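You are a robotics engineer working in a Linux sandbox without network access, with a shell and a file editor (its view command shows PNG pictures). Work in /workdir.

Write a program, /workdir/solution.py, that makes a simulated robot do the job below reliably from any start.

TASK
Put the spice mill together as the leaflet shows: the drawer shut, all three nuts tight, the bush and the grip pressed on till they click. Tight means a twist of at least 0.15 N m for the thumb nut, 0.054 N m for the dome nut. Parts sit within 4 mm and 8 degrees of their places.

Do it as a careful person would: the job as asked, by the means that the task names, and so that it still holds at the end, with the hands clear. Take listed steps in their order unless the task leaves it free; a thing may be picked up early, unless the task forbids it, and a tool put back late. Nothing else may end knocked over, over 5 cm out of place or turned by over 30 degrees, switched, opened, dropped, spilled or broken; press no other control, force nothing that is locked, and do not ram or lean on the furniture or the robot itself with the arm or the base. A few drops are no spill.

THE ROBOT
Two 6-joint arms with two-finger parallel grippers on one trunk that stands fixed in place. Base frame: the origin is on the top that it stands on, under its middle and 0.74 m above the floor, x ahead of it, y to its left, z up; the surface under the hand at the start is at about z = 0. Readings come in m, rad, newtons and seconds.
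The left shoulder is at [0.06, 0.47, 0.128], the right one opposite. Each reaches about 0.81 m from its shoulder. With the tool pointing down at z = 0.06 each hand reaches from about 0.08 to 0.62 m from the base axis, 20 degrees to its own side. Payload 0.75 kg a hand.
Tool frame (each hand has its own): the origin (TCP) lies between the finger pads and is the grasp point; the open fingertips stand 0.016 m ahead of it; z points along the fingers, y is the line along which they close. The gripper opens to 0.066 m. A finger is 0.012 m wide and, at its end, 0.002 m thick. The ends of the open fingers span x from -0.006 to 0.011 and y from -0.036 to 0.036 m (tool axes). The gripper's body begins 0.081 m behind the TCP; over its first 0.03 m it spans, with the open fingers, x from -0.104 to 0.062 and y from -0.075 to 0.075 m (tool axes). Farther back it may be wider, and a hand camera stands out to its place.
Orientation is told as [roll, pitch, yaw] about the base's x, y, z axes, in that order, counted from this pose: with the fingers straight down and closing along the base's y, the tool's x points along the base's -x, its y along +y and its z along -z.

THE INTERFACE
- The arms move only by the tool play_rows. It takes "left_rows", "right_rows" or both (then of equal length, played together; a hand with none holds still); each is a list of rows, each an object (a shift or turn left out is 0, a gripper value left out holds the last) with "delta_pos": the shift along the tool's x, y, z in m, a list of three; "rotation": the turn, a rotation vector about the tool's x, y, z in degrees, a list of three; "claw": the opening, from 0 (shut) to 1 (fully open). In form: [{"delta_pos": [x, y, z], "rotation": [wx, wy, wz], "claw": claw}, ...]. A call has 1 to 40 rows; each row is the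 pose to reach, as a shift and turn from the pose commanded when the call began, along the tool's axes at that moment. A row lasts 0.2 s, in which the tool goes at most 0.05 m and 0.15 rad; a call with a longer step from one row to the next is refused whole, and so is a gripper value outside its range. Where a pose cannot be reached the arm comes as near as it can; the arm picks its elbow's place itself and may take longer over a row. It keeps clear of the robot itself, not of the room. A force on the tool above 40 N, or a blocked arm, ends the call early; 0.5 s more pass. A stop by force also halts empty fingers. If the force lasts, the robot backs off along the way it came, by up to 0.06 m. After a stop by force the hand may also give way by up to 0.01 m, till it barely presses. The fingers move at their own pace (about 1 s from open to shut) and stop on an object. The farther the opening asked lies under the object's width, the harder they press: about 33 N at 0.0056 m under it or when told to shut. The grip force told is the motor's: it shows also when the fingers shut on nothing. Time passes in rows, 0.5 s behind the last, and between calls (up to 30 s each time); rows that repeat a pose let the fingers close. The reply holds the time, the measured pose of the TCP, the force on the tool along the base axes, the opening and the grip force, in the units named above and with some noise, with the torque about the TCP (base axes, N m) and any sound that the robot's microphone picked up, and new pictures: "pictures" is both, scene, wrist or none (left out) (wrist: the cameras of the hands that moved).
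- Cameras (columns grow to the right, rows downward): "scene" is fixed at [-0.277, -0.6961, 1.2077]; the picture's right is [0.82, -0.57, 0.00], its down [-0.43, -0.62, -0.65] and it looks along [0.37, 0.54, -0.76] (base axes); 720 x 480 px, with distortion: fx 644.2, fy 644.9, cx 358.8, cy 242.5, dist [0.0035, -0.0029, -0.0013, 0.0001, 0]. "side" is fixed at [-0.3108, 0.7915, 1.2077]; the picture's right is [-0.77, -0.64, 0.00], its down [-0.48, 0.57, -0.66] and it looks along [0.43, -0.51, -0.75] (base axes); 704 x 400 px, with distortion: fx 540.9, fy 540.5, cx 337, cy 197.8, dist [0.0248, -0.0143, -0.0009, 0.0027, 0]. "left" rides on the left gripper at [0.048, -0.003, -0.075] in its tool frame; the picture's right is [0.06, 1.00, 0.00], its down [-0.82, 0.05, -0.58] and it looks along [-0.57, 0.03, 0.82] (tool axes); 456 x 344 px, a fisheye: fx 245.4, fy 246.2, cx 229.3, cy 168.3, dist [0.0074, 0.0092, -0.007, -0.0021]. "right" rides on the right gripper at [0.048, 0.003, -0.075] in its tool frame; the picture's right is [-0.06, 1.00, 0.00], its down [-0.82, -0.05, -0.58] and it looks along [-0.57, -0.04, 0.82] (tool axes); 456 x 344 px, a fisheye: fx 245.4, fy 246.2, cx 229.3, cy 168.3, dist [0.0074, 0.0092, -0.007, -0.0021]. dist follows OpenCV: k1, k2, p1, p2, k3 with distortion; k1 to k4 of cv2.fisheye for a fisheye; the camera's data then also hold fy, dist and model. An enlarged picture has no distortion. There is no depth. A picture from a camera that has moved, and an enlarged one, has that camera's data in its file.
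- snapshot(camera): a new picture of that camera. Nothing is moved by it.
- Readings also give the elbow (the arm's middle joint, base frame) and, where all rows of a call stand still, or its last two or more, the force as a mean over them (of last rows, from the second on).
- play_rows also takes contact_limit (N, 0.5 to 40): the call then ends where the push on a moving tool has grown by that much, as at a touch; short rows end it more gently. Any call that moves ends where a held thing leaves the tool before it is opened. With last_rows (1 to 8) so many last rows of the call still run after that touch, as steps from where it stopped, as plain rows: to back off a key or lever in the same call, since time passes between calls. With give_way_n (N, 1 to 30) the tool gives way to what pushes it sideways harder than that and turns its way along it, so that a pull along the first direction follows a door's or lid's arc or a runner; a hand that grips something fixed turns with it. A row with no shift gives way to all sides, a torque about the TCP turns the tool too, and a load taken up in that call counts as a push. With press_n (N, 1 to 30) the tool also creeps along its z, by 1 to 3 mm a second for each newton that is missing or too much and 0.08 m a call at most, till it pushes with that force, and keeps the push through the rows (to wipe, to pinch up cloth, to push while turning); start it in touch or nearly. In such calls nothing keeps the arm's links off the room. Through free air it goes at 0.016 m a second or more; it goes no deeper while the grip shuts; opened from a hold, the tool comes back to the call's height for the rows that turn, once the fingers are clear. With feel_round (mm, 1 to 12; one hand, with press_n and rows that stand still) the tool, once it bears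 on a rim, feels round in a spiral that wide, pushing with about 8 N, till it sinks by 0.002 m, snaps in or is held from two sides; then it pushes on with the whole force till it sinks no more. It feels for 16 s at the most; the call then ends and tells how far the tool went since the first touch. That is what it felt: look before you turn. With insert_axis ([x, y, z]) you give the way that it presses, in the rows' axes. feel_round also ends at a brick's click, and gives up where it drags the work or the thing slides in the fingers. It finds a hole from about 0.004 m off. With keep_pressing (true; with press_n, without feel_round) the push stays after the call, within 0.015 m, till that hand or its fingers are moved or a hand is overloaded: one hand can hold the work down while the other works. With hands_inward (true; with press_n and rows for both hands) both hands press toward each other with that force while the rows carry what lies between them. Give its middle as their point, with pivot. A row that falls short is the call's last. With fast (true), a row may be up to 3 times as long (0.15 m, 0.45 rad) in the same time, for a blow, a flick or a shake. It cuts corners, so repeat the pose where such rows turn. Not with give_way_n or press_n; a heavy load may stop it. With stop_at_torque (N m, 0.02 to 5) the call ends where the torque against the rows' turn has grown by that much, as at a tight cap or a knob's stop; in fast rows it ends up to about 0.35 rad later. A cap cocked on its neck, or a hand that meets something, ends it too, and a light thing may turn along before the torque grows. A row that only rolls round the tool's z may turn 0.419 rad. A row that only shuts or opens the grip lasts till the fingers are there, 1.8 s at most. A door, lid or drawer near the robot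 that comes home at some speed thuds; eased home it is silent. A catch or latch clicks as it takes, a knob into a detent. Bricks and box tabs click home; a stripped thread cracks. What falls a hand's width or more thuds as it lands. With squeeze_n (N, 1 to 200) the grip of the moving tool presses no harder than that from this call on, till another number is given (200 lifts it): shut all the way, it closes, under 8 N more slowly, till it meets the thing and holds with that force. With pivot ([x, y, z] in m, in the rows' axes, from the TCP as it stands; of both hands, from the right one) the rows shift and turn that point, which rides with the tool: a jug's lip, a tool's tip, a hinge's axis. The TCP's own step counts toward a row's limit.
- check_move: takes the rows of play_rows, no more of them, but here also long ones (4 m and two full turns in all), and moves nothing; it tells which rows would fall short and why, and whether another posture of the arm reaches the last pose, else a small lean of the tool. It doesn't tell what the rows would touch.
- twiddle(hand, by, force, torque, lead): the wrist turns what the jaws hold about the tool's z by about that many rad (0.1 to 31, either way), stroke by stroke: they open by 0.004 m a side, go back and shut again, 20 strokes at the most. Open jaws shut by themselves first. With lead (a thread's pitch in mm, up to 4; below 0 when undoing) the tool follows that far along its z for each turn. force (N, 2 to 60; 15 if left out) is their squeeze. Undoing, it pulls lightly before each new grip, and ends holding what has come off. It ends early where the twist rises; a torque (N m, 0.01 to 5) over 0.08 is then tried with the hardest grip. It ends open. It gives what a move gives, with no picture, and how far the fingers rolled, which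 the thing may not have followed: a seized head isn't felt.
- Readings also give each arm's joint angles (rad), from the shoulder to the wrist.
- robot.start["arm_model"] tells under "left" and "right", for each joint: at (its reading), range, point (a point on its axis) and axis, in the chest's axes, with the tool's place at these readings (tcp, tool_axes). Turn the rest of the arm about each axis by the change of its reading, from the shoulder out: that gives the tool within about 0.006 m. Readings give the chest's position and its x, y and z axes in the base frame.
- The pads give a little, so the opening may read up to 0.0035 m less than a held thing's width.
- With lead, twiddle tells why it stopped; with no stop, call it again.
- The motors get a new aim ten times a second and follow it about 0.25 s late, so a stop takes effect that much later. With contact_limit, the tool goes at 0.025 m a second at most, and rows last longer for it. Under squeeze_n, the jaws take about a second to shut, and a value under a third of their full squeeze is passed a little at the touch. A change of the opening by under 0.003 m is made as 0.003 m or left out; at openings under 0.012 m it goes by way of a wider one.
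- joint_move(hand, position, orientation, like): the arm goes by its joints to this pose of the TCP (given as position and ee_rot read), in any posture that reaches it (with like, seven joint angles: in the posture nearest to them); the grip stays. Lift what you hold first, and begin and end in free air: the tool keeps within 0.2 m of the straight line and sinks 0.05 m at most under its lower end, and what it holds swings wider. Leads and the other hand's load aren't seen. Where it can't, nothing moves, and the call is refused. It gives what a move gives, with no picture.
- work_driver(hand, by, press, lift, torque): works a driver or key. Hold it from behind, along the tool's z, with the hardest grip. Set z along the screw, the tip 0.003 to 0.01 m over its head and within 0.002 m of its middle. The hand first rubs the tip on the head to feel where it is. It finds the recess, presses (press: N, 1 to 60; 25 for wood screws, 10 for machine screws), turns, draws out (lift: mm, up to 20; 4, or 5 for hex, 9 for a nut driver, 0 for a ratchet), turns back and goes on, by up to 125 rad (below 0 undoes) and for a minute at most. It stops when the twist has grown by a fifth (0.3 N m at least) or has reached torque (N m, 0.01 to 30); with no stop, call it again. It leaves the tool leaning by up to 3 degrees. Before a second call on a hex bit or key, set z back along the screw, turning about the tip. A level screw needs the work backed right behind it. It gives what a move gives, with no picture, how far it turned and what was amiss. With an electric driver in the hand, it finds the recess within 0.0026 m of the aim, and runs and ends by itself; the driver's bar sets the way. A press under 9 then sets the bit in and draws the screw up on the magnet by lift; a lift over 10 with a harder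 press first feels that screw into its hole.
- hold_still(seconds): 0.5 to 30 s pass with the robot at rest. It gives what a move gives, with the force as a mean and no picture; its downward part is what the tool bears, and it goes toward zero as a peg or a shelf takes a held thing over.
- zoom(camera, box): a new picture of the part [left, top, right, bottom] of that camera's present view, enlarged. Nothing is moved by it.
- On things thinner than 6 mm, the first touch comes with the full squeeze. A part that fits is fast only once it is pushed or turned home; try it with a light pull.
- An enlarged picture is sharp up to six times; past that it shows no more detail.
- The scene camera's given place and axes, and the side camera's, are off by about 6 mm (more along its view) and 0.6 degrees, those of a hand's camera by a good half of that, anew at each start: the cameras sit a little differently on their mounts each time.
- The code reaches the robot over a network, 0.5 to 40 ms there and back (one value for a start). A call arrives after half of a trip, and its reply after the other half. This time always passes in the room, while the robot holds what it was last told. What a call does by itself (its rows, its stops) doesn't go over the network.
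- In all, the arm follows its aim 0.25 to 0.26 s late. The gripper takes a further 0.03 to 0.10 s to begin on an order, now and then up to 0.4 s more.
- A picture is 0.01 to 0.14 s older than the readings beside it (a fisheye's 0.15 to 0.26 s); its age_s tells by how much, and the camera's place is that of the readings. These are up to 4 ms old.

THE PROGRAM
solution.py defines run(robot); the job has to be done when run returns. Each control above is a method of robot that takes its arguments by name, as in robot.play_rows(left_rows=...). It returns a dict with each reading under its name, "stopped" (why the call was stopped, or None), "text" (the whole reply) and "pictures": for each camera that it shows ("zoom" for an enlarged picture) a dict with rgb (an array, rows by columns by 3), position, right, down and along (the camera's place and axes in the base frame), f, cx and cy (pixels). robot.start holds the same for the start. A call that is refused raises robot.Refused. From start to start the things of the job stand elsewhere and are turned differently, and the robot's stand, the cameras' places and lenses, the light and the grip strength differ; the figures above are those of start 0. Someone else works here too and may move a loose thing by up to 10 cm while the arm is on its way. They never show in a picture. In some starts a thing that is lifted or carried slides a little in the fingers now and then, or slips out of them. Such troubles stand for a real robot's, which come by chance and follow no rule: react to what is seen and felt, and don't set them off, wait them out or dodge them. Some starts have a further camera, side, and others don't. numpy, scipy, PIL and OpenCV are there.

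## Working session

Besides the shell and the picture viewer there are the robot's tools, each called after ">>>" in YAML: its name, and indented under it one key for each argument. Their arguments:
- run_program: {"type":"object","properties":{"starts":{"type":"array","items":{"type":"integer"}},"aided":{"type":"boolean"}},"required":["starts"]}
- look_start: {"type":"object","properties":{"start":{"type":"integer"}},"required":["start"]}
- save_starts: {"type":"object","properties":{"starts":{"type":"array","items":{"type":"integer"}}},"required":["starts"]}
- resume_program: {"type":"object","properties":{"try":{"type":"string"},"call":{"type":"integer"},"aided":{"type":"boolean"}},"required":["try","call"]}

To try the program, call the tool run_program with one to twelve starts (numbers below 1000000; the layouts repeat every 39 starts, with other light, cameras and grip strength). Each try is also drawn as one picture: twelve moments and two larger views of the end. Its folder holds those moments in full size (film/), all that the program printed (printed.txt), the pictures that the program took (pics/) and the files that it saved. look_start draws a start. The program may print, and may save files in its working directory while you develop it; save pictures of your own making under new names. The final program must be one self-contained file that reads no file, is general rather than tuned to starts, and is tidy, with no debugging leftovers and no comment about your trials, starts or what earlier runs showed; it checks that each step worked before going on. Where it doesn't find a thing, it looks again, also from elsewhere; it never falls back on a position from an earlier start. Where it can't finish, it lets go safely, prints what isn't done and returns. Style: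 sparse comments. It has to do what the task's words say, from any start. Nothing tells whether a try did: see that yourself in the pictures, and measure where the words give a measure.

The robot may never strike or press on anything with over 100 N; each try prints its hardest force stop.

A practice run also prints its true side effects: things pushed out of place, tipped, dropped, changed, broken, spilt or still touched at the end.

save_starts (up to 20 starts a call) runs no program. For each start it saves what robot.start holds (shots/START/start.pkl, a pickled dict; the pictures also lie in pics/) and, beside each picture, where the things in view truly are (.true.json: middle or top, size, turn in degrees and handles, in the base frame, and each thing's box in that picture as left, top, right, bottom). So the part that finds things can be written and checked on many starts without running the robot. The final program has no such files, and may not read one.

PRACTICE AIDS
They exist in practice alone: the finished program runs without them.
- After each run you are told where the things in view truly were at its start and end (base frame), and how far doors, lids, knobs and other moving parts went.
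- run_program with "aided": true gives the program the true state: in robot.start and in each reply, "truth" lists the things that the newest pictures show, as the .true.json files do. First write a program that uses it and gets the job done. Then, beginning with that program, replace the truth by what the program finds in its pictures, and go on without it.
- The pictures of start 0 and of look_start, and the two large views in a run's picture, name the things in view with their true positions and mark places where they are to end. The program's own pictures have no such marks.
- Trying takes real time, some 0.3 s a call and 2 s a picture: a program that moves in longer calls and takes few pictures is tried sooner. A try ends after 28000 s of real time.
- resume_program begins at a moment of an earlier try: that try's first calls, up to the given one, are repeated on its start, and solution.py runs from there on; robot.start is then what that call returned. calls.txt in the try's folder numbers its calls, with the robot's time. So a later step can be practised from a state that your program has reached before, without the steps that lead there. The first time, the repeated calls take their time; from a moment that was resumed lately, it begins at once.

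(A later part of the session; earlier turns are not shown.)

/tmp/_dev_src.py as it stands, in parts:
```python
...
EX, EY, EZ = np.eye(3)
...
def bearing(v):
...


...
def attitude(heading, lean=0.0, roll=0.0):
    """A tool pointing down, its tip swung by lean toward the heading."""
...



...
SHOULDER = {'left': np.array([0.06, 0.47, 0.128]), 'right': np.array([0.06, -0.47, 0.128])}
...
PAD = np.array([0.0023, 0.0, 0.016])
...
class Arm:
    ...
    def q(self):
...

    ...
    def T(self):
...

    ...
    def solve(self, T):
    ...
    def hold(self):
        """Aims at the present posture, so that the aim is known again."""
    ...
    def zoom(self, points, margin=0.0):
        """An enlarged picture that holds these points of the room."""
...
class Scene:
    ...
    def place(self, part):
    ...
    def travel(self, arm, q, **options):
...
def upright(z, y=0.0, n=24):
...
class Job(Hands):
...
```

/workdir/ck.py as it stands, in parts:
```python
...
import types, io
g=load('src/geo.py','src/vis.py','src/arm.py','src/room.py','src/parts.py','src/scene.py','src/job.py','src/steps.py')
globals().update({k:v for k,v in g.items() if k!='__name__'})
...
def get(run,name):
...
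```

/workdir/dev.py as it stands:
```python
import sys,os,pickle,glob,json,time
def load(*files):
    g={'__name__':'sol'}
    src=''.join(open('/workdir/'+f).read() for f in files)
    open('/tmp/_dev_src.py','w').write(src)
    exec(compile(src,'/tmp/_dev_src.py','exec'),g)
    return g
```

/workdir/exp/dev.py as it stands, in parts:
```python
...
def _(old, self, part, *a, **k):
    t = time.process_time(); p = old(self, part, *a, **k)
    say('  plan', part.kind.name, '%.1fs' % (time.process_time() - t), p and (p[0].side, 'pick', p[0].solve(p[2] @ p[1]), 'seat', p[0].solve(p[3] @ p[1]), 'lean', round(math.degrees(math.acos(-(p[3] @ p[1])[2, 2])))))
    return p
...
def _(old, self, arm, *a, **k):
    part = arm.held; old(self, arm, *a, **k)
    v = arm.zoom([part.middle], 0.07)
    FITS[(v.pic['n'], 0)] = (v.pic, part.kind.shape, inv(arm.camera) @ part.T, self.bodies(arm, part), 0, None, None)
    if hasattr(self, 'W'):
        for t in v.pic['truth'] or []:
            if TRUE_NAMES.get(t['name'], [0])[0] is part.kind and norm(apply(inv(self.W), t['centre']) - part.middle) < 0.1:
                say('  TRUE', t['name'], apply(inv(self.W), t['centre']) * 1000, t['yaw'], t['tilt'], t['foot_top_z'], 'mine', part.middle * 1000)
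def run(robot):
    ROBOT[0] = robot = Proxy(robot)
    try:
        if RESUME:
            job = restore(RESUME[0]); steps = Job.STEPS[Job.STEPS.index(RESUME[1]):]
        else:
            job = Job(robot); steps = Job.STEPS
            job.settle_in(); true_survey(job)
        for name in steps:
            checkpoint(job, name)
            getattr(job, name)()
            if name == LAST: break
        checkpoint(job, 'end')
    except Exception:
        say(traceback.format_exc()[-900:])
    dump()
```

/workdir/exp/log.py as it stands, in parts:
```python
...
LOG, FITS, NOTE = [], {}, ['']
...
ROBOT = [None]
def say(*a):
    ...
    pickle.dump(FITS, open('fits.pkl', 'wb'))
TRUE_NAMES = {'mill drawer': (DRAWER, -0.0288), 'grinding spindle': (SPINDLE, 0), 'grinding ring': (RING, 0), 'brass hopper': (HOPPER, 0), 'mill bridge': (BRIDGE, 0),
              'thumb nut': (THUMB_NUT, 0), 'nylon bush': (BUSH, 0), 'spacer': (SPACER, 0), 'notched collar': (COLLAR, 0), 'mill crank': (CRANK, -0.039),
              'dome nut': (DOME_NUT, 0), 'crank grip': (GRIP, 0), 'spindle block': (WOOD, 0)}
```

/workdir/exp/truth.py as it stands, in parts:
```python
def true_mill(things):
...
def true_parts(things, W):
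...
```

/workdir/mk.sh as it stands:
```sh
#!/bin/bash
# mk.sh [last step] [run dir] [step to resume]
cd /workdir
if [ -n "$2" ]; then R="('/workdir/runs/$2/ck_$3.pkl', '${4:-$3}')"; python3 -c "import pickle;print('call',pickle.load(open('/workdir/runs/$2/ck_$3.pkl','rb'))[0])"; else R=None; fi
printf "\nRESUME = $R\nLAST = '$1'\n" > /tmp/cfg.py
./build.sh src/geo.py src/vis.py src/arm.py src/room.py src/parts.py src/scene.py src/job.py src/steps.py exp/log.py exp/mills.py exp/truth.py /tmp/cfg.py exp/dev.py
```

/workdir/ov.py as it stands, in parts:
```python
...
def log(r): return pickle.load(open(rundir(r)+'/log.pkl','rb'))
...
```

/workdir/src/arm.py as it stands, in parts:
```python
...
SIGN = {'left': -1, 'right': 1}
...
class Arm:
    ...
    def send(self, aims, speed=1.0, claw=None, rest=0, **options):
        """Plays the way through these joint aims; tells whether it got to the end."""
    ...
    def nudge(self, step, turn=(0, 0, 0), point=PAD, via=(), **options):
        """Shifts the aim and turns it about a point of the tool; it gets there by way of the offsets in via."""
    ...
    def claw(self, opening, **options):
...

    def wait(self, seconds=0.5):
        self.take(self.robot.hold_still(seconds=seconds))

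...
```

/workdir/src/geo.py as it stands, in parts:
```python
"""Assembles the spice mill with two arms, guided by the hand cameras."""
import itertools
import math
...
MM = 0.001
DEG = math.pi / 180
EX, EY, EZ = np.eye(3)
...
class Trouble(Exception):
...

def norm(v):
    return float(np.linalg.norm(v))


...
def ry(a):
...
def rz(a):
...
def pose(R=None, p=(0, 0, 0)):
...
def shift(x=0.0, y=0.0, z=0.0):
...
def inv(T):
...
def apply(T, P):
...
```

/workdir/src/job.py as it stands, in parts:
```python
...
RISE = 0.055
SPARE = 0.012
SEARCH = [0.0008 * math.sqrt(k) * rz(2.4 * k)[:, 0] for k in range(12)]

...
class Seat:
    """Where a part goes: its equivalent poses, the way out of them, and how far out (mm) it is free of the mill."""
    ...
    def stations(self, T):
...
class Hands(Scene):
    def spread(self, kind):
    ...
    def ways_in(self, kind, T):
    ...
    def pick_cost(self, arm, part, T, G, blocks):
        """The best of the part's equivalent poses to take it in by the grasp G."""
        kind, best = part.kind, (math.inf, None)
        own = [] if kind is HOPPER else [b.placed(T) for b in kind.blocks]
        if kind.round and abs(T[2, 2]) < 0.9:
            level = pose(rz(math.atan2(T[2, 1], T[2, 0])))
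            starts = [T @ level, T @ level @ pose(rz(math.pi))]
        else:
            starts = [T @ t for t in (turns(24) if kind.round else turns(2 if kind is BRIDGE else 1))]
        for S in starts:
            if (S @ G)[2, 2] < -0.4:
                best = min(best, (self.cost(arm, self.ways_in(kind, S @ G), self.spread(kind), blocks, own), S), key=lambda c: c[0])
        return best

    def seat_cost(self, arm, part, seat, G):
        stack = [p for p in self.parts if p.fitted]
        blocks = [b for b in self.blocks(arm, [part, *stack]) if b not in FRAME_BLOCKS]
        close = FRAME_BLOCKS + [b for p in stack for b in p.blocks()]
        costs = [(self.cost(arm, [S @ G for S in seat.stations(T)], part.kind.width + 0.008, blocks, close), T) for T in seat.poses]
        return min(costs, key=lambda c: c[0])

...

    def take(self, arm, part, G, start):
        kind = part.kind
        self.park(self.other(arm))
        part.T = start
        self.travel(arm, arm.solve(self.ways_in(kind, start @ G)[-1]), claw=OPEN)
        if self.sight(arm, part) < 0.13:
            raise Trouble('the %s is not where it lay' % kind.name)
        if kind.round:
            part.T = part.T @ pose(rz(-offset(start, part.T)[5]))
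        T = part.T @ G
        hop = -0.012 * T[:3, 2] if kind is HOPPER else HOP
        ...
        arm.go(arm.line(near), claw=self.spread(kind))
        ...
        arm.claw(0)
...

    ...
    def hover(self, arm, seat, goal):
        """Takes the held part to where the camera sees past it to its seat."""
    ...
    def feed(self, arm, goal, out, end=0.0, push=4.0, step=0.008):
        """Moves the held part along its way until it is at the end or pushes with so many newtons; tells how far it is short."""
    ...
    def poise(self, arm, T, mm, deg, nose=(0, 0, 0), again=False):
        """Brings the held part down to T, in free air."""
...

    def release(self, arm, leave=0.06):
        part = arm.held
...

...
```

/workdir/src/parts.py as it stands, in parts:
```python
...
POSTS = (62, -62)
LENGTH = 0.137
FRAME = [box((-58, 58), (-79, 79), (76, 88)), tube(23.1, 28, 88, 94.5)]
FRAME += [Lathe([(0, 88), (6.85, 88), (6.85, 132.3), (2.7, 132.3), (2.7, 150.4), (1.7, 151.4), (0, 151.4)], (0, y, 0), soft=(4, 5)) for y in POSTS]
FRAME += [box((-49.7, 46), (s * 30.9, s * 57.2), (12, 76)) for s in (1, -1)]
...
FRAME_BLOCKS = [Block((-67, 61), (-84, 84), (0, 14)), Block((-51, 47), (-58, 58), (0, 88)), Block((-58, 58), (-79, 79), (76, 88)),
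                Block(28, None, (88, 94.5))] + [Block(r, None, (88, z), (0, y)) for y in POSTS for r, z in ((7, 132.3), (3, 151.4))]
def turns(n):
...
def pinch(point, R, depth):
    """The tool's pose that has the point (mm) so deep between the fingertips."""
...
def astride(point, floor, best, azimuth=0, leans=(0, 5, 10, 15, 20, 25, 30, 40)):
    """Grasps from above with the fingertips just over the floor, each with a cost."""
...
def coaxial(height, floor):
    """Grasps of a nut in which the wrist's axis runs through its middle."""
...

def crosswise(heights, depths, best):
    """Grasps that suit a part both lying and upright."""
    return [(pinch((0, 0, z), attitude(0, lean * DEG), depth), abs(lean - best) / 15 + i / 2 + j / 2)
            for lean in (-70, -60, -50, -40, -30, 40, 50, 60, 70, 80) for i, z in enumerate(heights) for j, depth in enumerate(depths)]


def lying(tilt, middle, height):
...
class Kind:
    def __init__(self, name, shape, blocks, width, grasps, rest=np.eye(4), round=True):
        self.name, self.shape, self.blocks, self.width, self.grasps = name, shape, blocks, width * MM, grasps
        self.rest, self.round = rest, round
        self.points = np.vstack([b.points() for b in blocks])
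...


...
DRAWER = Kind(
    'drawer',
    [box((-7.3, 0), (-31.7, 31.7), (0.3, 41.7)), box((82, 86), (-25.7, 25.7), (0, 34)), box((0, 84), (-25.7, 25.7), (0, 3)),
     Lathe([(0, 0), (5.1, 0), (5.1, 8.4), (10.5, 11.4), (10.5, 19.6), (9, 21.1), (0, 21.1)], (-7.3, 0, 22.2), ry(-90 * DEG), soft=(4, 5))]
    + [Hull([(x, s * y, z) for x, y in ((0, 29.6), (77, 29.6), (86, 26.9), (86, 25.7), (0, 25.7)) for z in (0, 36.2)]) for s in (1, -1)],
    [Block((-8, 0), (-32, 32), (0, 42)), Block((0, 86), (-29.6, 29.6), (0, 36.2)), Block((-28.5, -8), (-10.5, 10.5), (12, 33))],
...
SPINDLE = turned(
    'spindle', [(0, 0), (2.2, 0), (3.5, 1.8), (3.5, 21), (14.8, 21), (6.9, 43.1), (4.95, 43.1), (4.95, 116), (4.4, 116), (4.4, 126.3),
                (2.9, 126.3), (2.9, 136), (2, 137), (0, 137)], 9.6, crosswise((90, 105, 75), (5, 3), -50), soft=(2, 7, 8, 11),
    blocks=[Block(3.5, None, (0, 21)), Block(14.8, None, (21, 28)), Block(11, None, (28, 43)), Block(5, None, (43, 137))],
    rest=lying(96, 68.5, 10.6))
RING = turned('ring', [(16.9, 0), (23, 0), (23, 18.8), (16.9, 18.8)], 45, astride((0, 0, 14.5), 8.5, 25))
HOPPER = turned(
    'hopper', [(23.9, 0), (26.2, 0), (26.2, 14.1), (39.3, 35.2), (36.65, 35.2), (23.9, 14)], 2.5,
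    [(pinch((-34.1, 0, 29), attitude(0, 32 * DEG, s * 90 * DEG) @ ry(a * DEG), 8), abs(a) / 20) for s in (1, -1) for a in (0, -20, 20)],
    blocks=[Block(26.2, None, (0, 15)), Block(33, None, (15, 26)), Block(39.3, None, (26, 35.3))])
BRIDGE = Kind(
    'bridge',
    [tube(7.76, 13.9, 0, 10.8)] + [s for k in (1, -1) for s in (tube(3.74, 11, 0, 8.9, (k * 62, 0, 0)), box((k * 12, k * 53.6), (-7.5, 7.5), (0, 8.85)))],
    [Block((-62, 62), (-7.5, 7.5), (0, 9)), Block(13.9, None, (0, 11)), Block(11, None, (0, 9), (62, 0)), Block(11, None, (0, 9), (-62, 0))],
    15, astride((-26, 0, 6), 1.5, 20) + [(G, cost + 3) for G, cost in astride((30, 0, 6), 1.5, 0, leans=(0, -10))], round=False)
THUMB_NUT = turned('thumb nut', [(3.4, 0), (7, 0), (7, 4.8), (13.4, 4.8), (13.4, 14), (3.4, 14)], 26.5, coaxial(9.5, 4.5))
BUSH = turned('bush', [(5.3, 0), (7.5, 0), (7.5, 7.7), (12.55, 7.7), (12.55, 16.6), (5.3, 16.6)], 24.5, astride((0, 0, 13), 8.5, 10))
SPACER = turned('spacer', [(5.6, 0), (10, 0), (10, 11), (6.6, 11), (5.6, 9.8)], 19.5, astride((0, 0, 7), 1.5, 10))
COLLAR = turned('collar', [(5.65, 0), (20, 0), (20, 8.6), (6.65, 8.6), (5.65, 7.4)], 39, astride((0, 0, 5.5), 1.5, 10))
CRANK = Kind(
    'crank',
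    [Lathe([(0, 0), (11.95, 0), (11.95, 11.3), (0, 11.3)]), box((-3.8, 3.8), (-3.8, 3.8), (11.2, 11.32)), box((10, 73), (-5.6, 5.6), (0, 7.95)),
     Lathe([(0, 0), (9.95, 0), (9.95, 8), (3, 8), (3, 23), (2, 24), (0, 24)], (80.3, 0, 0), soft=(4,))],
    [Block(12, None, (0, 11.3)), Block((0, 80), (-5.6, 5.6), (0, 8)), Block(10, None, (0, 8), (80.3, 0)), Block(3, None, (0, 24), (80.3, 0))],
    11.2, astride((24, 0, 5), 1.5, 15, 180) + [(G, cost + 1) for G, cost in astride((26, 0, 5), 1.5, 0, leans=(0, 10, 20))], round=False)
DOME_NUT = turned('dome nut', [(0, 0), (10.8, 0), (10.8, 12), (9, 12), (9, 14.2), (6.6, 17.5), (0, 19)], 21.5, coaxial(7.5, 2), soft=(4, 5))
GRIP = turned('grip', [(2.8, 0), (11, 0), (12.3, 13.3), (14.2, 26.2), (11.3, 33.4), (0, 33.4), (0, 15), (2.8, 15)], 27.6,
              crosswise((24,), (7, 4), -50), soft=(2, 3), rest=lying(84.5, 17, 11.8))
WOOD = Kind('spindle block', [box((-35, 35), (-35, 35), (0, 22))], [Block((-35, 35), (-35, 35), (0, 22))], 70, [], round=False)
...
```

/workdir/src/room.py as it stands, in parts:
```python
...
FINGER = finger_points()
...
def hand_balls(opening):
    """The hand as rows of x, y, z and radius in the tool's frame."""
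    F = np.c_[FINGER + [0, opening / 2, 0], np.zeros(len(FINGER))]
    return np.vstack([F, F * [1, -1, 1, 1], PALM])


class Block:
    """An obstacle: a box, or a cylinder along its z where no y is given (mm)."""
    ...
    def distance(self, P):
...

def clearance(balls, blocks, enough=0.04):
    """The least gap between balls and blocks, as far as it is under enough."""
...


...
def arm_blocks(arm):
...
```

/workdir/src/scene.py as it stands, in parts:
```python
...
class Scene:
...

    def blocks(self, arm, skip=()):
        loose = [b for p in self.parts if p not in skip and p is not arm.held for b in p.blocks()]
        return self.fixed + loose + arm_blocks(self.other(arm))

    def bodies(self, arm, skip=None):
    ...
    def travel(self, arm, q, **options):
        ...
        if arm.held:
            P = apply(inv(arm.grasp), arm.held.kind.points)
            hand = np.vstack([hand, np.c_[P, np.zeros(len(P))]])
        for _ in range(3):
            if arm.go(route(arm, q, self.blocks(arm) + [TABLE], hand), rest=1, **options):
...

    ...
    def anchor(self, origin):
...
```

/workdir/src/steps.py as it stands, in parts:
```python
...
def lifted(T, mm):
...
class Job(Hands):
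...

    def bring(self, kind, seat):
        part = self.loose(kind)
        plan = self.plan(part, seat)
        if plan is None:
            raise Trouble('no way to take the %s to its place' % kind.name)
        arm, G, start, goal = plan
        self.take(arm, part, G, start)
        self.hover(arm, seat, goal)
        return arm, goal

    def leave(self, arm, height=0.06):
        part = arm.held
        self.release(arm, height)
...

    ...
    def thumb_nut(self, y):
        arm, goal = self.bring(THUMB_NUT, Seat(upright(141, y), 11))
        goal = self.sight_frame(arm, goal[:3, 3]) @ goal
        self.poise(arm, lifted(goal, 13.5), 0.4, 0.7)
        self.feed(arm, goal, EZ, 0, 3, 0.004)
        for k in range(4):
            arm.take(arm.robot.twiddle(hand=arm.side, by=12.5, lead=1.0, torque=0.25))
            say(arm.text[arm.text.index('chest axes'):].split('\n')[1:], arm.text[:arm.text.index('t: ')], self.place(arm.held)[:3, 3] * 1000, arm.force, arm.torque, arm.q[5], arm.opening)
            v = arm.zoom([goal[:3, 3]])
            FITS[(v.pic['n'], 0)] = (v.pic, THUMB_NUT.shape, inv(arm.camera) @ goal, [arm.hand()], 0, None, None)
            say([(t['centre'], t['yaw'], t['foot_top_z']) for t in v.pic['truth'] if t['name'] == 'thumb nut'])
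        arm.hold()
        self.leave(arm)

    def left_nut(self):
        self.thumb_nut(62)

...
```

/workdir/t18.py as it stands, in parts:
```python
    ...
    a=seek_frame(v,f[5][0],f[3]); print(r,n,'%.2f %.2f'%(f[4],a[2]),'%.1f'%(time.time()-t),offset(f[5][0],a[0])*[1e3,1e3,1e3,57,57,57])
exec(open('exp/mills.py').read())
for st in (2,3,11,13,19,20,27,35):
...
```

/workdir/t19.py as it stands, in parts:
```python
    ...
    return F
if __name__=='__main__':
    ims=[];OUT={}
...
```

```bash
cd /workdir && cp -r src old/src_ctx3 && python3 - <<'E'
import re
s=open('src/job.py').read()
a=s.index('    def seat_cost(');b=s.index('    def take(')
new='''    def seat_cost(self, arm, part, seat, G, skip):
        stack = [p for p in self.parts if p.fitted]
        blocks = [b for b in self.obstacles([part, *stack, *skip]) if b not in FRAME_BLOCKS]
        if any(clearance(as_balls(apply(S, part.kind.points)), blocks) < 0.004 for S in seat.stations(seat.poses[0])):
            return math.inf, None
        close = FRAME_BLOCKS + [b for p in stack for b in p.blocks()]
        costs = [(self.cost(arm, [S @ G for S in seat.stations(T)], part.kind.width + 0.008, blocks, close), T) for T in seat.poses]
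        return min(costs, key=first)

    def endings(self, part, seat, skip=()):
        """The ways to put the part in its seat; with no seat, all ways to carry it."""
        if seat is None:
            return [Way(extra, arm, G, None, None) for arm in self.arms for G, extra in part.kind.holds]
        ways = [Way(extra + cost, arm, G, None, goal) for arm in self.arms for G, extra in part.kind.grasps
                for cost, goal in [self.seat_cost(arm, part, seat, G, skip)]]
        return sorted((w for w in ways if w.cost < math.inf), key=first)

    def ways(self, part, T, endings, skip=()):
        """Those of the endings that can begin with taking the part at T, the best first."""
        blocks = self.obstacles([part, *skip])
        ways = [w._replace(cost=w.cost + cost, start=start) for w in endings for cost, start in [self.pick_cost(w.arm, part, T, w.grasp, blocks)]]
        return sorted((w for w in ways if w.cost < math.inf), key=first)

    def spots(self, part, arms, keep_free):
        """Poses for the part on free table, the handiest first."""
        kind = part.kind
        P = np.array([(x, y, 0.01) for x in np.arange(0.09, 0.46, 0.03) for y in np.arange(-0.45, 0.46, 0.03)])
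        P = apply(self.origin, P[self.seen_free(P)])
        blocks = self.obstacles([part]) + keep_free + ([] if kind is DRAWER else [LANE])
        room = np.min([b.distance(P + [0, 0, z]) for b in blocks for z in (0, 0.07)], 0) - kind.radius
        reach = [np.linalg.norm(P[:, :2] - apply(arm.base, SHOULDER[arm.side])[:2], axis=1) for arm in arms]
        cost = np.max(np.abs(np.array(reach) - 0.35), 0)**2 * 10 + 8 * np.maximum(0, 0.06 - room) + 0.3 * np.linalg.norm(P - part.middle, axis=1)
        middle = apply(kind.rest, kind.middle) * [1, 1, 0]
        for i in np.argsort(cost):
            if room[i] > 0.015:
                for turn in turns(1 if kind.round and kind.rest[2, 2] > 0.9 else 4 if kind is BRIDGE else 8):
                    yield shift(*P[i, :2]) @ turn @ shift(*-middle) @ kind.rest

    def relay(self, part, endings, keep_free=(), skip=()):
        """A way to lay the part down where one of the endings can begin."""
        firsts, found = self.ways(part, part.T, self.endings(part, None), skip), []
        blocks = self.obstacles([part])
        for giver, taker in itertools.product(self.arms, self.arms):
            gives, takes = [w for w in firsts if w.arm is giver][:4], [w for w in endings if w.arm is taker][:4]
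            enough = len(found) + 4
            for spot in itertools.islice(self.spots(part, (giver, taker), list(keep_free)), 200 if gives and takes else 0):
                later = self.ways(part, spot, takes)
                found += sorted((w._replace(cost=w.cost + cost + later[0].cost, goal=goal) for w in gives if later
                                 for cost, goal in [self.pick_cost(giver, part, spot, w.grasp, blocks)] if cost < math.inf), key=first)[:1]
                if len(found) >= enough:
                    break
        return min(found, key=first, default=None)

    def plan(self, part, seat):
        """What to move next for the part to reach its seat, and how."""
        endings = self.endings(part, seat)
        ways = self.ways(part, part.T, endings)
        if ways and ways[0].cost < 6:
            return part, ways[0], True
        relay = self.relay(part, endings)
        if ways and (relay is None or relay.cost > ways[0].cost):
            return part, ways[0], True
        if relay:
            return part, relay, False
        spot = part.middle if endings else seat.stations(seat.poses[0])[1][:3, 3]
        near = sorted((p for p in self.parts if p is not part and not p.fitted and p.kind.holds), key=lambda p: norm(p.middle - spot))[:5]
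        carry = self.endings(part, None)
        for skip in itertools.chain(*(itertools.combinations(near, n) for n in range(1, 6))):
            if self.ways(part, part.T, carry, skip) if endings else self.endings(part, seat, skip):
                for other in skip:
                    way = self.relay(other, self.endings(other, None), [Block(60, None, (0, 50), spot[:2] / MM)])
                    if way:
                        return other, way, False
        raise Trouble('no way to take the %s to its place' % part.kind.name)

'''
s=s[:a]+new+s[b:]
s=s.replace("key=lambda c: c[0]","key=first")
s=s.replace("SEARCH = [","Way = collections.namedtuple('Way', 'cost arm grasp start goal')\nLANE = Block((-180, -60), (-35, 35), (0, 60))\nSEARCH = [")
open('src/job.py','w').write(s)
s=open('src/geo.py').read()
s=s.replace("import itertools","import collections\nimport itertools")
s=s.replace("def norm(v):","def first(row):\n    return row[0]\n\n\ndef norm(v):")
open('src/geo.py','w').write(s)
s=open('src/room.py').read()
s=s.replace("def clearance(","def as_balls(P):\n    return np.c_[P, np.zeros(len(P))]\n\n\ndef clearance(")
s=s.replace("F = np.c_[FINGER + [0, opening / 2, 0], np.zeros(len(FINGER))]","F = as_balls(FINGER + [0, opening / 2, 0])")
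open('src/room.py','w').write(s)
s=open('src/scene.py').read()
s=s.replace('''    def blocks(self, arm, skip=()):
        loose = [b for p in self.parts if p not in skip and p is not arm.held for b in p.blocks()]
        return self.fixed + loose + arm_blocks(self.other(arm))
''','''    def obstacles(self, skip=()):
        return self.fixed + [b for p in self.parts if p not in skip for b in p.blocks()]

    def blocks(self, arm):
        return self.obstacles([arm.held]) + arm_blocks(self.other(arm))

    def seen_free(self, P):
        return np.ones(len(P), bool)
''')
s=s.replace('''            P = apply(inv(arm.grasp), arm.held.kind.points)
            hand = np.vstack([hand, np.c_[P, np.zeros(len(P))]])
''','''            hand = np.vstack([hand, as_balls(apply(inv(arm.grasp), arm.held.kind.points))])
''')
open('src/scene.py','w').write(s)
s=open('src/parts.py').read()
s=s.replace('''    def __init__(self, name, shape, blocks, width, grasps, rest=np.eye(4), round=True):
        self.name, self.shape, self.blocks, self.width, self.grasps = name, shape, blocks, width * MM, grasps
''','''    """A sort of part. Its grasps suit its seat; those in also serve only to move it on the table."""

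    def __init__(self, name, shape, blocks, width, grasps, also=(), rest=np.eye(4), round=True):
        self.name, self.shape, self.blocks, self.width, self.grasps = name, shape, blocks, width * MM, grasps
        self.holds = [*grasps, *also]
''')
s=s.replace("26.5, coaxial(9.5, 4.5))","26.5, coaxial(9.5, 4.5),\n                   also=astride((0, 0, 9.5), 4, 15, leans=(15, 25, 40)))")
s=s.replace("21.5, coaxial(7.5, 2), soft=(4, 5))","21.5, coaxial(7.5, 2),\n                  soft=(4, 5), also=astride((0, 0, 7.5), 2, 15, leans=(15, 25, 40)))")
open('src/parts.py','w').write(s)
E
cat > t25.py <<'E'
"""offline plan over all layouts"""
from ck import *
import multiprocessing as mp
exec(open('exp/mills.py').read()); 
src=open('exp/log.py').read(); exec(src[src.index('TRUE_NAMES'):]); exec(open('exp/truth.py').read())
def truth(s):
    names={}
    for f in glob.glob('shots/%d/pics/*.true.json'%s):
        d=json.load(open(f)); d=d if isinstance(d,list) else d.get('things')
        for t in d: names[(t['name'],tuple(t['centre']))]=t
    return list(names.values())
def setup(s,seed=0):
    st=pickle.load(open('shots/%d/start.pkl'%s,'rb'))
    job=Job(types.SimpleNamespace(start=st)); things=truth(s); W=true_mill(things)
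    rng=np.random.default_rng(s+seed*100)
    job.anchor(inv(W))
    for a in job.arms: a.base=inv(W)@shift(*rng.normal(0,0.005,2))
    job.parts=true_parts(things,W)
    job.fixed.append(Block((0, 200), (-260, 260), (0, 320), T=shift(0.2) @ pose(ry(33 * DEG))))
    for t in things:
        if t['name'] == 'leaflet': job.fixed[-1] = Block((0, 200), (-215, 215), (0, 305), T=inv(W) @ pose(rz((t['yaw'] + 90) * DEG), [*t['centre'][:2], 0]) @ shift(-0.1) @ pose(ry(30 * DEG)))
    return job
SEATS=[(DRAWER, Seat([shift(-0.05, 0, 0.012)], 94, -EX)),(SPINDLE, Seat(upright(56), 40)),(RING, Seat(upright(88), 105)),(HOPPER, Seat(upright(94.5), 99)),
 (BRIDGE, Seat([shift(z=0.1323) @ pose(rz(a * DEG)) for a in (90, -90)], 61)),(THUMB_NUT, Seat(upright(141, 62), 11)),(THUMB_NUT, Seat(upright(141, -62), 11)),
 (BUSH,Seat(upright(135.4),58)),(SPACER,Seat(upright(152),42)),(COLLAR,Seat(upright(163),31)),(CRANK,Seat([shift(z=0.172)@pose(rz(a*DEG)) for a in (-120,-30,60,150)],22)),(DOME_NUT,Seat(upright(183),11)),
 (GRIP,Seat(upright(180,-80.3),16))]
def one(s):
    job=setup(s); out=[]; t0=time.process_time()
    for kind,seat in SEATS:
        part=job.loose(kind); txt=kind.name[:3]
        try:
            for k in range(6):
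                p,w,final=job.plan(part,seat); p.T=w.goal
                txt+=':%s%s%.0f'%('' if p is part else '['+p.kind.name[:3]+']',w.arm.side[0].upper(),w.cost)
                if final: break
        except Trouble as e: txt+=':FAIL'; part.T=seat.poses[0]
        part.fitted=True; out.append(txt)
        if kind is CRANK: part.T=shift(z=0.172)@pose(rz(-90*DEG))
    return '%d %.0fs '%(s,time.process_time()-t0)+' '.join(out)
if __name__=='__main__':
    with mp.Pool(2) as P:
        for r in P.imap(one,[int(a) for a in sys.argv[1:]] or range(39)): print(r,flush=True)
E
export OMP_NUM_THREADS=1 OPENBLAS_NUM_THREADS=1; timeout 570 python3 t25.py 0 2 3 35 12 20
```

```text
0 31s dra:L3 spi:L3 rin:R0 hop:L0 bri:L1 thu:R2:L0 thu:R0 bus:L1 spa:R1 col:L1 cra:R2 dom:R6:R6:R6:R6:R6:R6 gri:R3
2 12s dra:L1 spi:L2 rin:L0 hop:L1 bri:L0 thu:L2:L0 thu:L3 bus:L1 spa:L0 col:L1 cra:L0 dom:R0:L0 gri:FAIL
3 18s dra:[col]L0:L1 spi:FAIL rin:L0 hop:L0 bri:L0 thu:R0:L0 thu:R0 bus:L1 spa:R1 col:L1 cra:L2 dom:R5:L5 gri:R1
35 12s dra:L1 spi:L2 rin:L0 hop:L0 bri:L2 thu:L0 thu:R0:L0 bus:L0 spa:L2 col:L0 cra:R3 dom:R0:L0 gri:R2
12 9s dra:R1 spi:L3 rin:R0 hop:R0 bri:R0 thu:R0 thu:R2:R0 bus:R0 spa:R0 col:R0 cra:R1 dom:R0 gri:R2
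20 11s dra:L2 spi:FAIL rin:L0 hop:L0 bri:L0 thu:L0 thu:L0 bus:L3 spa:L0 col:L0 cra:R4 dom:R0:L0 gri:R1
```

```bash
cd /workdir && sed -i 's/if ways and (relay is None or relay.cost > ways\[0\].cost):/if ways and (relay is None or relay.cost + 3 > ways[0].cost):/' src/job.py && cat > t26.py <<'E'
from t25 import *
for s in (3,20):
    job=setup(s); job.loose(DRAWER).T=shift(-0.05,0,0.012); job.loose(DRAWER).fitted=True
    part=job.loose(SPINDLE); seat=SEATS[1][1]
    print([(p.kind.name,(apply(inv(job.origin),p.middle)*1000).round()[:2]) for p in job.parts if norm(p.middle-part.middle)<0.14], bearing(part.T[:3,2])/DEG, job.origin[:3,3])
    print(len(job.endings(part,seat)),len(job.ways(part,part.T,job.endings(part,None))))
E
export OMP_NUM_THREADS=1 OPENBLAS_NUM_THREADS=1; python3 t26.py
```

```text
[('drawer', array([314.,   0.])), ('spindle', array([444., -21.])), ('crank', array([489.,  95.])), ('grip', array([470., -43.]))] -121.99999999999999 [-0.34  0.    0.  ]
120 0
[('drawer', array([314., 150.])), ('spindle', array([288., 259.])), ('ring', array([163., 271.]))] -2.0 [-0.34 -0.15  0.  ]
108 0
```

```bash
cd /workdir && python3 - <<'E'
s=open('src/parts.py').read()
s=s.replace('''def crosswise(heights, depths, best):
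    """Grasps that suit a part both lying and upright."""
    return [(pinch((0, 0, z), attitude(0, lean * DEG), depth), abs(lean - best) / 15 + i / 2 + j / 2)
            for lean in (-70, -60, -50, -40, -30, 40, 50, 60, 70, 80) for i, z in enumerate(heights) for j, depth in enumerate(depths)]
''','''def crosswise(heights, depths, best, leans=(-70, -60, -50, -40, -30, 40, 50, 60, 70, 80)):
    """Grasps of a part that lies on its side; the leans are those of the tool once the part is upright."""
    return [(pinch((0, 0, z), attitude(0, lean * DEG), depth), abs(lean - best) / 15 * (abs(best) < 90) + i / 2 + j / 2)
            for lean in leans for i, z in enumerate(heights) for j, depth in enumerate(depths)]
''')
s=s.replace("rest=lying(96, 68.5, 10.6))","rest=lying(96, 68.5, 10.6), also=crosswise((60, 80), (4,), 90, ACROSS))")
s=s.replace("rest=lying(84.5, 17, 11.8))","rest=lying(84.5, 17, 11.8), also=crosswise((24,), (6,), 90, ACROSS))")
s=s.replace("LENGTH = 0.137\n","LENGTH = 0.137\nACROSS = (85, -85, 95, -95, 110, -110, 125, -125, 140, -140)\n")
s=s.replace("abs(lean - best) / 15 * (abs(best) < 90) + i / 2","abs((lean if best < 90 else abs(lean)) - best) / 15 + i / 2")
open('src/parts.py','w').write(s)
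s=open('src/job.py').read()
s=s.replace('''            level = pose(rz(math.atan2(T[2, 1], T[2, 0])))
            starts = [T @ level, T @ level @ pose(rz(math.pi))]
        else:
            starts = [T @ t for t in (turns(24) if kind.round else turns(2 if kind is BRIDGE else 1))]
        for S in starts:
            if (S @ G)[2, 2] < -0.4:
                best = min(best, (self.cost(arm, self.ways_in(kind, S @ G), self.spread(kind), blocks, own), S), key=first)
''','''            level = T @ pose(rz(math.atan2(T[2, 1], T[2, 0])))
            starts = [(abs(a) / 10, level @ t @ pose(rz(a * DEG))) for t in turns(2) for a in (0, -15, 15)]
        else:
            starts = [(0, T @ t) for t in turns(24 if kind.round else 2 if kind is BRIDGE else 1)]
        for extra, S in starts:
            if (S @ G)[2, 2] < -0.4 and extra < best[0]:
                best = min(best, (extra + self.cost(arm, self.ways_in(kind, S @ G), self.spread(kind), blocks, own), S), key=first)
''')
open('src/job.py','w').write(s)
E
sed -i 's/(GRIP,Seat(upright(180,-80.3),16))/(GRIP,Seat(upright(180,-80.3),16))/; s/if kind is CRANK: part.T=shift(z=0.172)@pose(rz(-90\*DEG))/if kind is DOME_NUT: sg=1 if job.origin[1,3]<-0.01 else -1; job.fitted(CRANK).T=shift(z=0.172)@pose(rz(sg*90*DEG)); SEATS[-1][1].poses=upright(180,sg*80.3)/' t25.py
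export OMP_NUM_THREADS=1 OPENBLAS_NUM_THREADS=1; timeout 570 python3 t25.py | sed 's/ [a-z]*:[LR][0-3]\b\( \|$\)/ /g; s/ [a-z]*:[LR][0-3]\( \|$\)/ /g; s/ [a-z]*:[LR][0-3]\( \|$\)/ /g'
```

```text
0 12s thu:R2:L0 dom:R6 
1 9s thu:R0:L0 dom:R7 
2 10s thu:L2:L0 dom:R0:L0 gri:FAIL
3 18s dra:[col]L0:L1 spi:L9:R1 thu:R0:L0 dom:R7 
4 6s bus:L1 dom:R6 
5 12s dra:FAIL thu:R0:L0 cra:R4 dom:R0:L0 
6 10s spi:L4 thu:R0:L0 dom:R7 
7 9s spi:L2:L1 bri:L4 gri:R1
8 11s spi:R6 thu:R1:L1 dom:R1:L0 gri:R4
9 8s thu:R0:L0 dom:R7 gri:R6
10 8s dra:L3:L0 spi:L8 thu:L4 thu:L4 spa:R4 col:R4 dom:R0:L0 gri:R1:L1
11 7s thu:L5 dom:R6 
12 7s thu:R2:R0 
13 11s thu:R0:L0 dom:R6 
14 16s dra:[thu]L0:L0 spi:L2:L2 col:R2 dom:R0:L0 
15 8s spi:L4 thu:L5 dom:R7 
16 9s spi:R5 thu:R0:L0 dom:R6 gri:R3:R1
17 11s spi:R4:R2 thu:L5 
18 6s spi:R4 bri:L4 thu:R4 
19 8s spi:L5 col:R0 
20 12s spi:L4:L2 col:L0 cra:R4 dom:R0:L0 gri:R1:L1
21 10s dra:L6:L1 thu:L4 thu:L5 spa:R4 dom:R0:L0 gri:R1:L1
22 6s bri:L4 gri:R5
23 7s spi:R4 col:R0 
24 11s dra:[dom]R0:L3 spi:L4 bri:L5 gri:R2
25 9s dra:FAIL spa:R0 
26 12s dra:[thu]L0:L1 bus:L4 gri:R4
27 11s dra:[thu]R0:L2:R2 hop:L1:R1 dom:R0 
28 10s thu:R0:L0 thu:R1:L1 col:L4 cra:R1:L0 dom:L4 
29 13s spi:L1:R1 thu:R0:L0 dom:R8 
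30 8s bus:R4 col:R4 cra:R4 dom:R0:L0 
31 9s spi:L5 thu:L0:R0 
32 15s spi:L7:R2 thu:R0:L0 dom:R6 
33 10s dra:L4:L1 thu:R1:L1 bus:R4 col:R4 
34 44s dra:[col]R0:[thu]R0:[bus]R0:[bus]L0:[bus]L0:[bus]L0 rin:FAIL cra:R0 
35 11s thu:R0:L0 dom:R0:L0 gri:R4
36 13s dra:[rin]L1:R0 spi:L6 bri:L4 gri:R1
37 8s spi:L5 col:R0 
38 18s dra:[cra]L1:L1 spi:R1:L1 thu:R0:L0 thu:R1:L1 spa:R4 col:R4 dom:R0:L0 
```

```bash
cd /workdir && python3 - <<'E'
s=open('src/steps.py').read()
a=s.index('    def bring(');b=s.index('    def leave(')
s=s[:a]+'''    def bring(self, kind, seat):
        part = self.loose(kind)
        for _ in range(12):
            thing, way, final = self.plan(part, seat)
            self.take(way.arm, thing, way.grasp, way.start)
            if final:
                self.hover(way.arm, seat, way.goal)
                return way.arm, way.goal
            self.lay(way.arm, way.goal)
        raise Trouble('no way to take the %s to its place' % kind.name)

'''+s[b:]
a=s.index('        for k in range(4):\n            arm.take(arm.robot.twiddle');b=s.index('    def left_nut')
s=s[:a]+'''        for k in range(4):
            arm.take(arm.robot.twiddle(hand=arm.side, by=12.5, lead=1.0, torque=0.25))
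            peek(self, arm, goal, THUMB_NUT)
        arm.hold()
        self.leave(arm)

'''+s[b:]
open('src/steps.py','w').write(s)
s=open('src/job.py').read()
s=s.replace('''    def release(self''','''    def lay(self, arm, goal):
        part = arm.held
        self.travel(arm, arm.solve(self.ways_in(part.kind, goal @ way_of(arm))[-1]))
        self.poise(arm, shift(z=0.004) @ goal, 2, 2)
        self.feed(arm, goal, EZ, -0.001, 2)
        self.release(arm)
        part.T = shift(*(part.T - goal)[:2, 3]) @ goal

    def release(self'''.replace("self.ways_in(part.kind, goal @ way_of(arm))[-1]","shift(z=RISE) @ goal @ arm.grasp"))
open('src/job.py','w').write(s)
s=open('exp/dev.py').read()
s=s.replace("say('  plan', part.kind.name, '%.1fs' % (time.process_time() - t), p and (p[0].side, 'pick', p[0].solve(p[2] @ p[1]), 'seat', p[0].solve(p[3] @ p[1]), 'lean', round(math.degrees(math.acos(-(p[3] @ p[1])[2, 2])))))",
"w = p[1]; say('  plan', p[0].kind.name, '%.1fs' % (time.process_time() - t), w.arm.side, 'final' if p[2] else 'relay', w.cost, w.start[:2, 3] * 1000, w.goal[:2, 3] * 1000, 'lean', [round(math.degrees(math.acos(min(1, -(T @ w.grasp)[2, 2])))) for T in (w.start, w.goal)])")
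s=s.replace("def run(robot):",'''def true_of(self, pic, kind, near):
    for t in pic['truth'] or []:
        if TRUE_NAMES.get(t['name'], [0])[0] is kind and norm(apply(inv(self.W), t['centre']) - near) < 0.08:
            say('  TRUE', t['name'], apply(inv(self.W), t['centre']) * 1000, t['yaw'], t['tilt'], t['foot_top_z'], {k: v for k, v in t.items() if k not in ('name', 'centre', 'yaw', 'tilt', 'foot_top_z', 'size', 'box')} or '')
def peek(self, arm, goal, kind):
    lines = [l for l in arm.text.split('\\n') if not l.startswith(('left_', 'right_', 'chest', 't:'))]
    say('  peek', lines, 'tip', apply(arm.T, PAD * [0, 0, 1]) * 1000, 'F', arm.force, 'M', arm.torque, 'q5', arm.q[5], 'open', arm.opening * 1000)
    v = arm.zoom([goal[:3, 3]])
    FITS[(v.pic['n'], 0)] = (v.pic, kind.shape, inv(arm.camera) @ goal, [arm.hand()], 0, None, None)
    true_of(self, v.pic, kind, goal[:3, 3])
def run(robot):''')
a=s.index("    if hasattr(self, 'W'):");b=s.index('def true_of')
s=s[:a]+"    true_of(self, v.pic, part.kind, part.middle); say('       mine', part.middle * 1000)\n"+s[b:]
open('exp/dev.py','w').write(s)
E
./mk.sh left_nut 017_start35 end left_nut
```

```text
call 213
```

>>> resume_program:
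  try: "017_start35"
  call: 213
  aided: true

```text
start 35: the program ran to its end; ended at 441 s after 31 calls; force stops 0; side effects: none; picture: runs/019_start35/film.png
truly, at the start (base frame, m): mill drawer middle [0.216, 0.336, 0.021], turned -79.0 degrees; grinding spindle middle [0.052, 0.226, 0.01], turned -103.0 degrees; grinding ring middle [0.296, 0.453, 0.01], turned -26.0 degrees; brass hopper middle [0.342, 0.198, 0.018], turned -180.0 degrees; mill bridge middle [0.126, 0.606, 0.006], turned -165.0 degrees; spacer middle [0.333, -0.121, 0.006], turned 78.0 degrees; notched collar middle [0.196, -0.017, 0.005], turned -142.0 degrees; mill crank middle [0.25, -0.109, 0.012], turned -157.0 degrees; thumb nut middle [0.084, -0.037, 0.007], turned 41.0 degrees; thumb nut middle [0.364, -0.177, 0.007], turned 149.0 degrees; nylon bush middle [0.344, 0.05, 0.009], turned -5.0 degrees; dome nut middle [0.29, -0.306, 0.01], turned -165.0 degrees; crank grip middle [0.386, -0.08, 0.013], turned 64.0 degrees; leaflet middle [0.525, 0.265, 0.133], turned -98.0 degrees; spindle block middle [0.345, 0.35, 0.011], turned -90.0 degrees; cumin jar middle [0.615, -0.52, 0.046], turned -58.0 degrees
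truly, at the end (base frame, m): mill drawer middle [0.213, 0.15, 0.033], turned -90.0 degrees; grinding spindle middle [0.235, 0.15, 0.125], turned 121.0 degrees; grinding ring middle [0.235, 0.149, 0.097], turned -167.0 degrees; brass hopper middle [0.235, 0.149, 0.112], turned -14.0 degrees; mill bridge middle [0.236, 0.149, 0.137], turned -90.0 degrees; spacer middle [0.333, -0.121, 0.006], turned 78.0 degrees; notched collar middle [0.196, -0.017, 0.005], turned -142.0 degrees; mill crank middle [0.25, -0.109, 0.012], turned -157.0 degrees; thumb nut middle [0.235, 0.212, 0.147], turned 94.0 degrees; thumb nut middle [0.364, -0.177, 0.007], turned 149.0 degrees; nylon bush middle [0.344, 0.05, 0.009], turned -5.0 degrees; dome nut middle [0.29, -0.306, 0.01], turned -165.0 degrees; crank grip middle [0.386, -0.08, 0.013], turned 64.0 degrees; spindle block middle [0.345, 0.35, 0.011], turned -90.0 degrees; leaflet middle [0.535, 0.263, 0.133], turned -95.0 degrees; cumin jar middle [0.615, -0.52, 0.046], turned -58.0 degrees
```

```bash
cd /workdir && cut -c1-600 runs/019_start35/trace.txt; python3 ov.py 019_start35
```

```text
213 == left_nut t 238.90
213   plan thumb nut 0.5s left final 0.00 [-151. -187.] [ 0. 62.] lean [0, 0]
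216   sight thumb nut 0.48 [ 1.32  0.02 -0.    0.   -0.01  0.46]
217   settle True 0 [-0.33 -0.25 -1.19] -> [-0.33 -0.25 -1.19 -0.19 -0.01  0.03]
219   settle True 1 [-0.4  -0.63 -1.98] -> [-0.51 -0.44 -0.08 -0.08  0.01  0.06]
223   hold 0.54 open 25.80 [ 0.13  0.25 -0.17 -0.24  0.45  0.  ]
224   frame 0.66 [ 0.48  0.01 -0.03] [0.   0.02 0.03]
228   settle True 2 [ 0.43 -0.52 -0.38] -> [-0.16  0.07 -1.09  0.07  0.08  0.29]
231   feed 3 left 5.90 [ 0.18  0.09  5.9  -0.45 -0.27 -0.25] F [ 1.3 -0.7  5.4]
232   peek ['fingers rolled: 12.497', 'strokes: 5'] tip [ -1.72  62.54 146.77] F [-0.1  0.9 -0.8] M [-0.06 -0.08  0.01] q5 -2.07 open 40.20
233   TRUE thumb nut [ -0.  62. 151.] 113.00 0 [0.144, 0.158] 
234   peek ['fingers rolled: 12.497', 'strokes: 5'] tip [ -1.54  62.42 145.  ] F [-0.6  0.8 -1.1] M [-0.08 -0.08  0.02] q5 -1.95 open 39.10
235   TRUE thumb nut [ -0.  62. 149.] 120.00 0 [0.142, 0.156] 
236   peek ['fingers rolled: 12.497', 'strokes: 5'] tip [ -1.36  62.35 142.03] F [ 0.7  0.1 -0.4] M [ 0.01 -0.02  0.02] q5 -1.85 open 39.10
237   TRUE thumb nut [ -0.  62. 147.] 126.00 0 [0.14, 0.154] 
238 STOP twiddle the grip shut on nothing
238   peek ['fingers rolled: 2.932', 'strokes: 2', 'stopped: the grip shut on nothing'] tip [-27.05  46.39 141.7 ] F [ 1.2 -0.2  1.3] M [-0.02  0.03  0.  ] q5 -0.85 open 0.00
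239   TRUE thumb nut [ -0.  62. 147.] 94.00 0 [0.14, 0.154] 
244   TRUE thumb nut [ -0.  62. 147.] 94.00 0 [0.14, 0.154] 
244        mine [-26.8   46.41 144.67]
244 == end t 440.70
[(216, 0.48), (223, 0.54), (224, 0.66), (233, 0.0), (235, 0.0), (237, 0.0), (239, 0.0), (244, 0.0)]
```

```bash
cd /workdir && S=0.8 C=3 python3 ov.py 019_start35:223,233,235,237,239,244; python3 - <<'E'
from ov import *
for l in log('019_start35'):
    if l['tag']=='call' and l['name']=='twiddle': print(l['n'],[x for x in l['text'].split('\n') if not x.startswith(('right','chest'))])
E
```

```text
232 ['t: 299.5', 'left_position: [0.2347, 0.2119, 0.1629]', 'left_ee_rot: [-0.023, 0.03, -3.049]', 'left_contact_force: [-0.1, 0.9, -0.8]', 'left_mean force: [-0.09, 0.53, -0.69]', 'left_torque: [-0.06, -0.08, 0.01]', 'left_opening: 0.0402', 'left_gripper_force: 0.0', 'left_joint angles: [0.998, -0.126, 0.0, 1.936, -0.038, 1.339, -2.042]', 'left_elbow: [0.072, 0.4519, 0.4329]', 'fingers rolled: 12.497', 'strokes: 5']
234 ['t: 350.4', 'left_position: [0.235, 0.2118, 0.1611]', 'left_ee_rot: [-0.022, 0.026, -2.934]', 'left_contact_force: [-0.6, 0.8, -1.1]', 'left_mean force: [-0.68, 0.5, -0.83]', 'left_torque: [-0.08, -0.08, 0.02]', 'left_opening: 0.0391', 'left_gripper_force: 0.0', 'left_joint angles: [0.997, -0.12, 0.0, 1.936, -0.033, 1.339, -1.93]', 'left_elbow: [0.073, 0.4509, 0.4331]', 'fingers rolled: 12.497', 'strokes: 5']
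236 ['t: 401.3', 'left_position: [0.2352, 0.2117, 0.1581]', 'left_ee_rot: [-0.022, 0.026, -2.828]', 'left_contact_force: [0.7, 0.1, -0.4]', 'left_mean force: [0.3, -0.22, -0.44]', 'left_torque: [0.01, -0.02, 0.02]', 'left_opening: 0.0391', 'left_gripper_force: 0.0', 'left_joint angles: [0.995, -0.115, 0.0, 1.939, -0.033, 1.333, -1.826]', 'left_elbow: [0.073, 0.449, 0.433]', 'fingers rolled: 12.497', 'strokes: 5']
238 ['t: 436.8', 'left_position: [0.2097, 0.1958, 0.1577]', 'left_ee_rot: [0.003, 0.019, -1.916]', 'left_contact_force: [1.2, -0.2, 1.3]', 'left_mean force: [0.22, -0.36, 1.0]', 'left_torque: [-0.02, 0.03, 0.0]', 'left_opening: 0.0', 'left_gripper_force: 25.0', 'left_joint angles: [1.082, -0.117, 0.0, 1.943, -0.017, 1.326, -0.831]', 'left_elbow: [0.0709, 0.4488, 0.4329]', 'fingers rolled: 2.932', 'strokes: 2', 'stopped: the grip shut on nothing']
```

View /workdir/v/a.png

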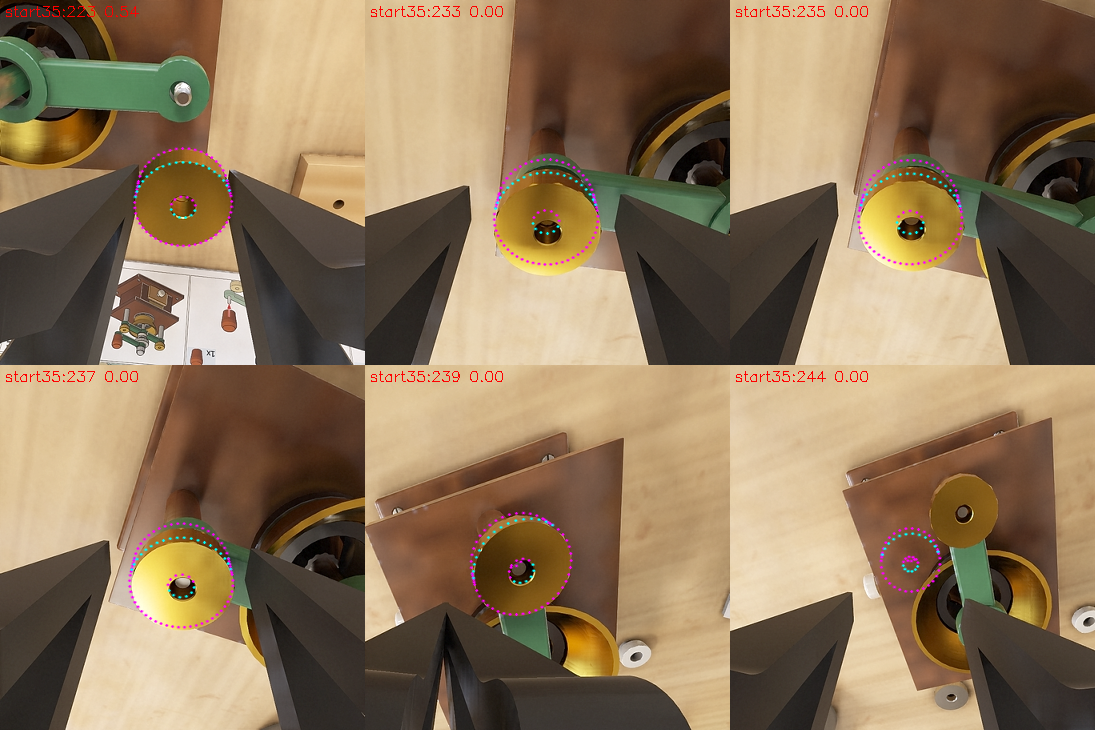

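```bash
cd /workdir && python3 - <<'E'
s=open('src/arm.py').read()
s=s.replace('''    def wait(self''','''    def roll(self, angle, speed=2.8, **options):
        """Turns the wrist clockwise, after the fingers have done what the options ask."""
        return self.send([self.aim, self.aim + np.eye(6)[5] * SIGN[self.side] * angle], speed, **options)

    def wait(self''')
open('src/arm.py','w').write(s)
s=open('src/steps.py').read()
a=s.index('        self.poise(arm, lifted(goal, 13.5)');b=s.index('    def left_nut')
s=s[:a]+'''        arm.roll(-2.5 - SIGN[arm.side] * arm.q[5])
        goal = pose(rz(bearing(self.place(arm.held)[:3, 0])), goal[:3, 3])
        self.poise(arm, lifted(goal, 14.5), 0.4, 0.7)
        self.feed(arm, goal, EZ, 0, 3, 0.004)
        tw = lambda tag: say(tag, 'q5', arm.q[5], 'gap', (arm.aim - arm.q)[5] * 1000, 'M', arm.torque, 'F', arm.force, 'tip', apply(arm.T, PAD * [0, 0, 1]) * 1000, 'open', arm.opening * 1000, ROBOT[0].t)
        for k in range(12):
            done = not arm.roll(2.5 - SIGN[arm.side] * arm.q[5], 2.8 if k < 6 else 1.4, claw=0, squeeze_n=10, stop_at_torque=0.1)
            tw('fwd')
            if k % 2 == 0 or done:
                peek(self, arm, goal, THUMB_NUT)
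            arm.roll((0 if done else -2.5) - SIGN[arm.side] * arm.q[5], claw=0.034)
            tw('back')
            if done:
                break
            arm.nudge(-0.0005 * EZ * (k > 0))
        arm.claw(0, squeeze_n=25)
        for k in range(14):
            arm.roll(0.02)
            tw('tighten')
            if abs(arm.torque[2]) > 0.3:
                break
        peek(self, arm, goal, THUMB_NUT)
        arm.claw(0, squeeze_n=200)
        self.leave(arm)

'''+s[b:]
s=s.replace("Seat(upright(141, y), 11)","Seat(upright(140, y), 12)")
open('src/steps.py','w').write(s)
E
./mk.sh left_nut 017_start35 end left_nut
```

```text
call 213
```

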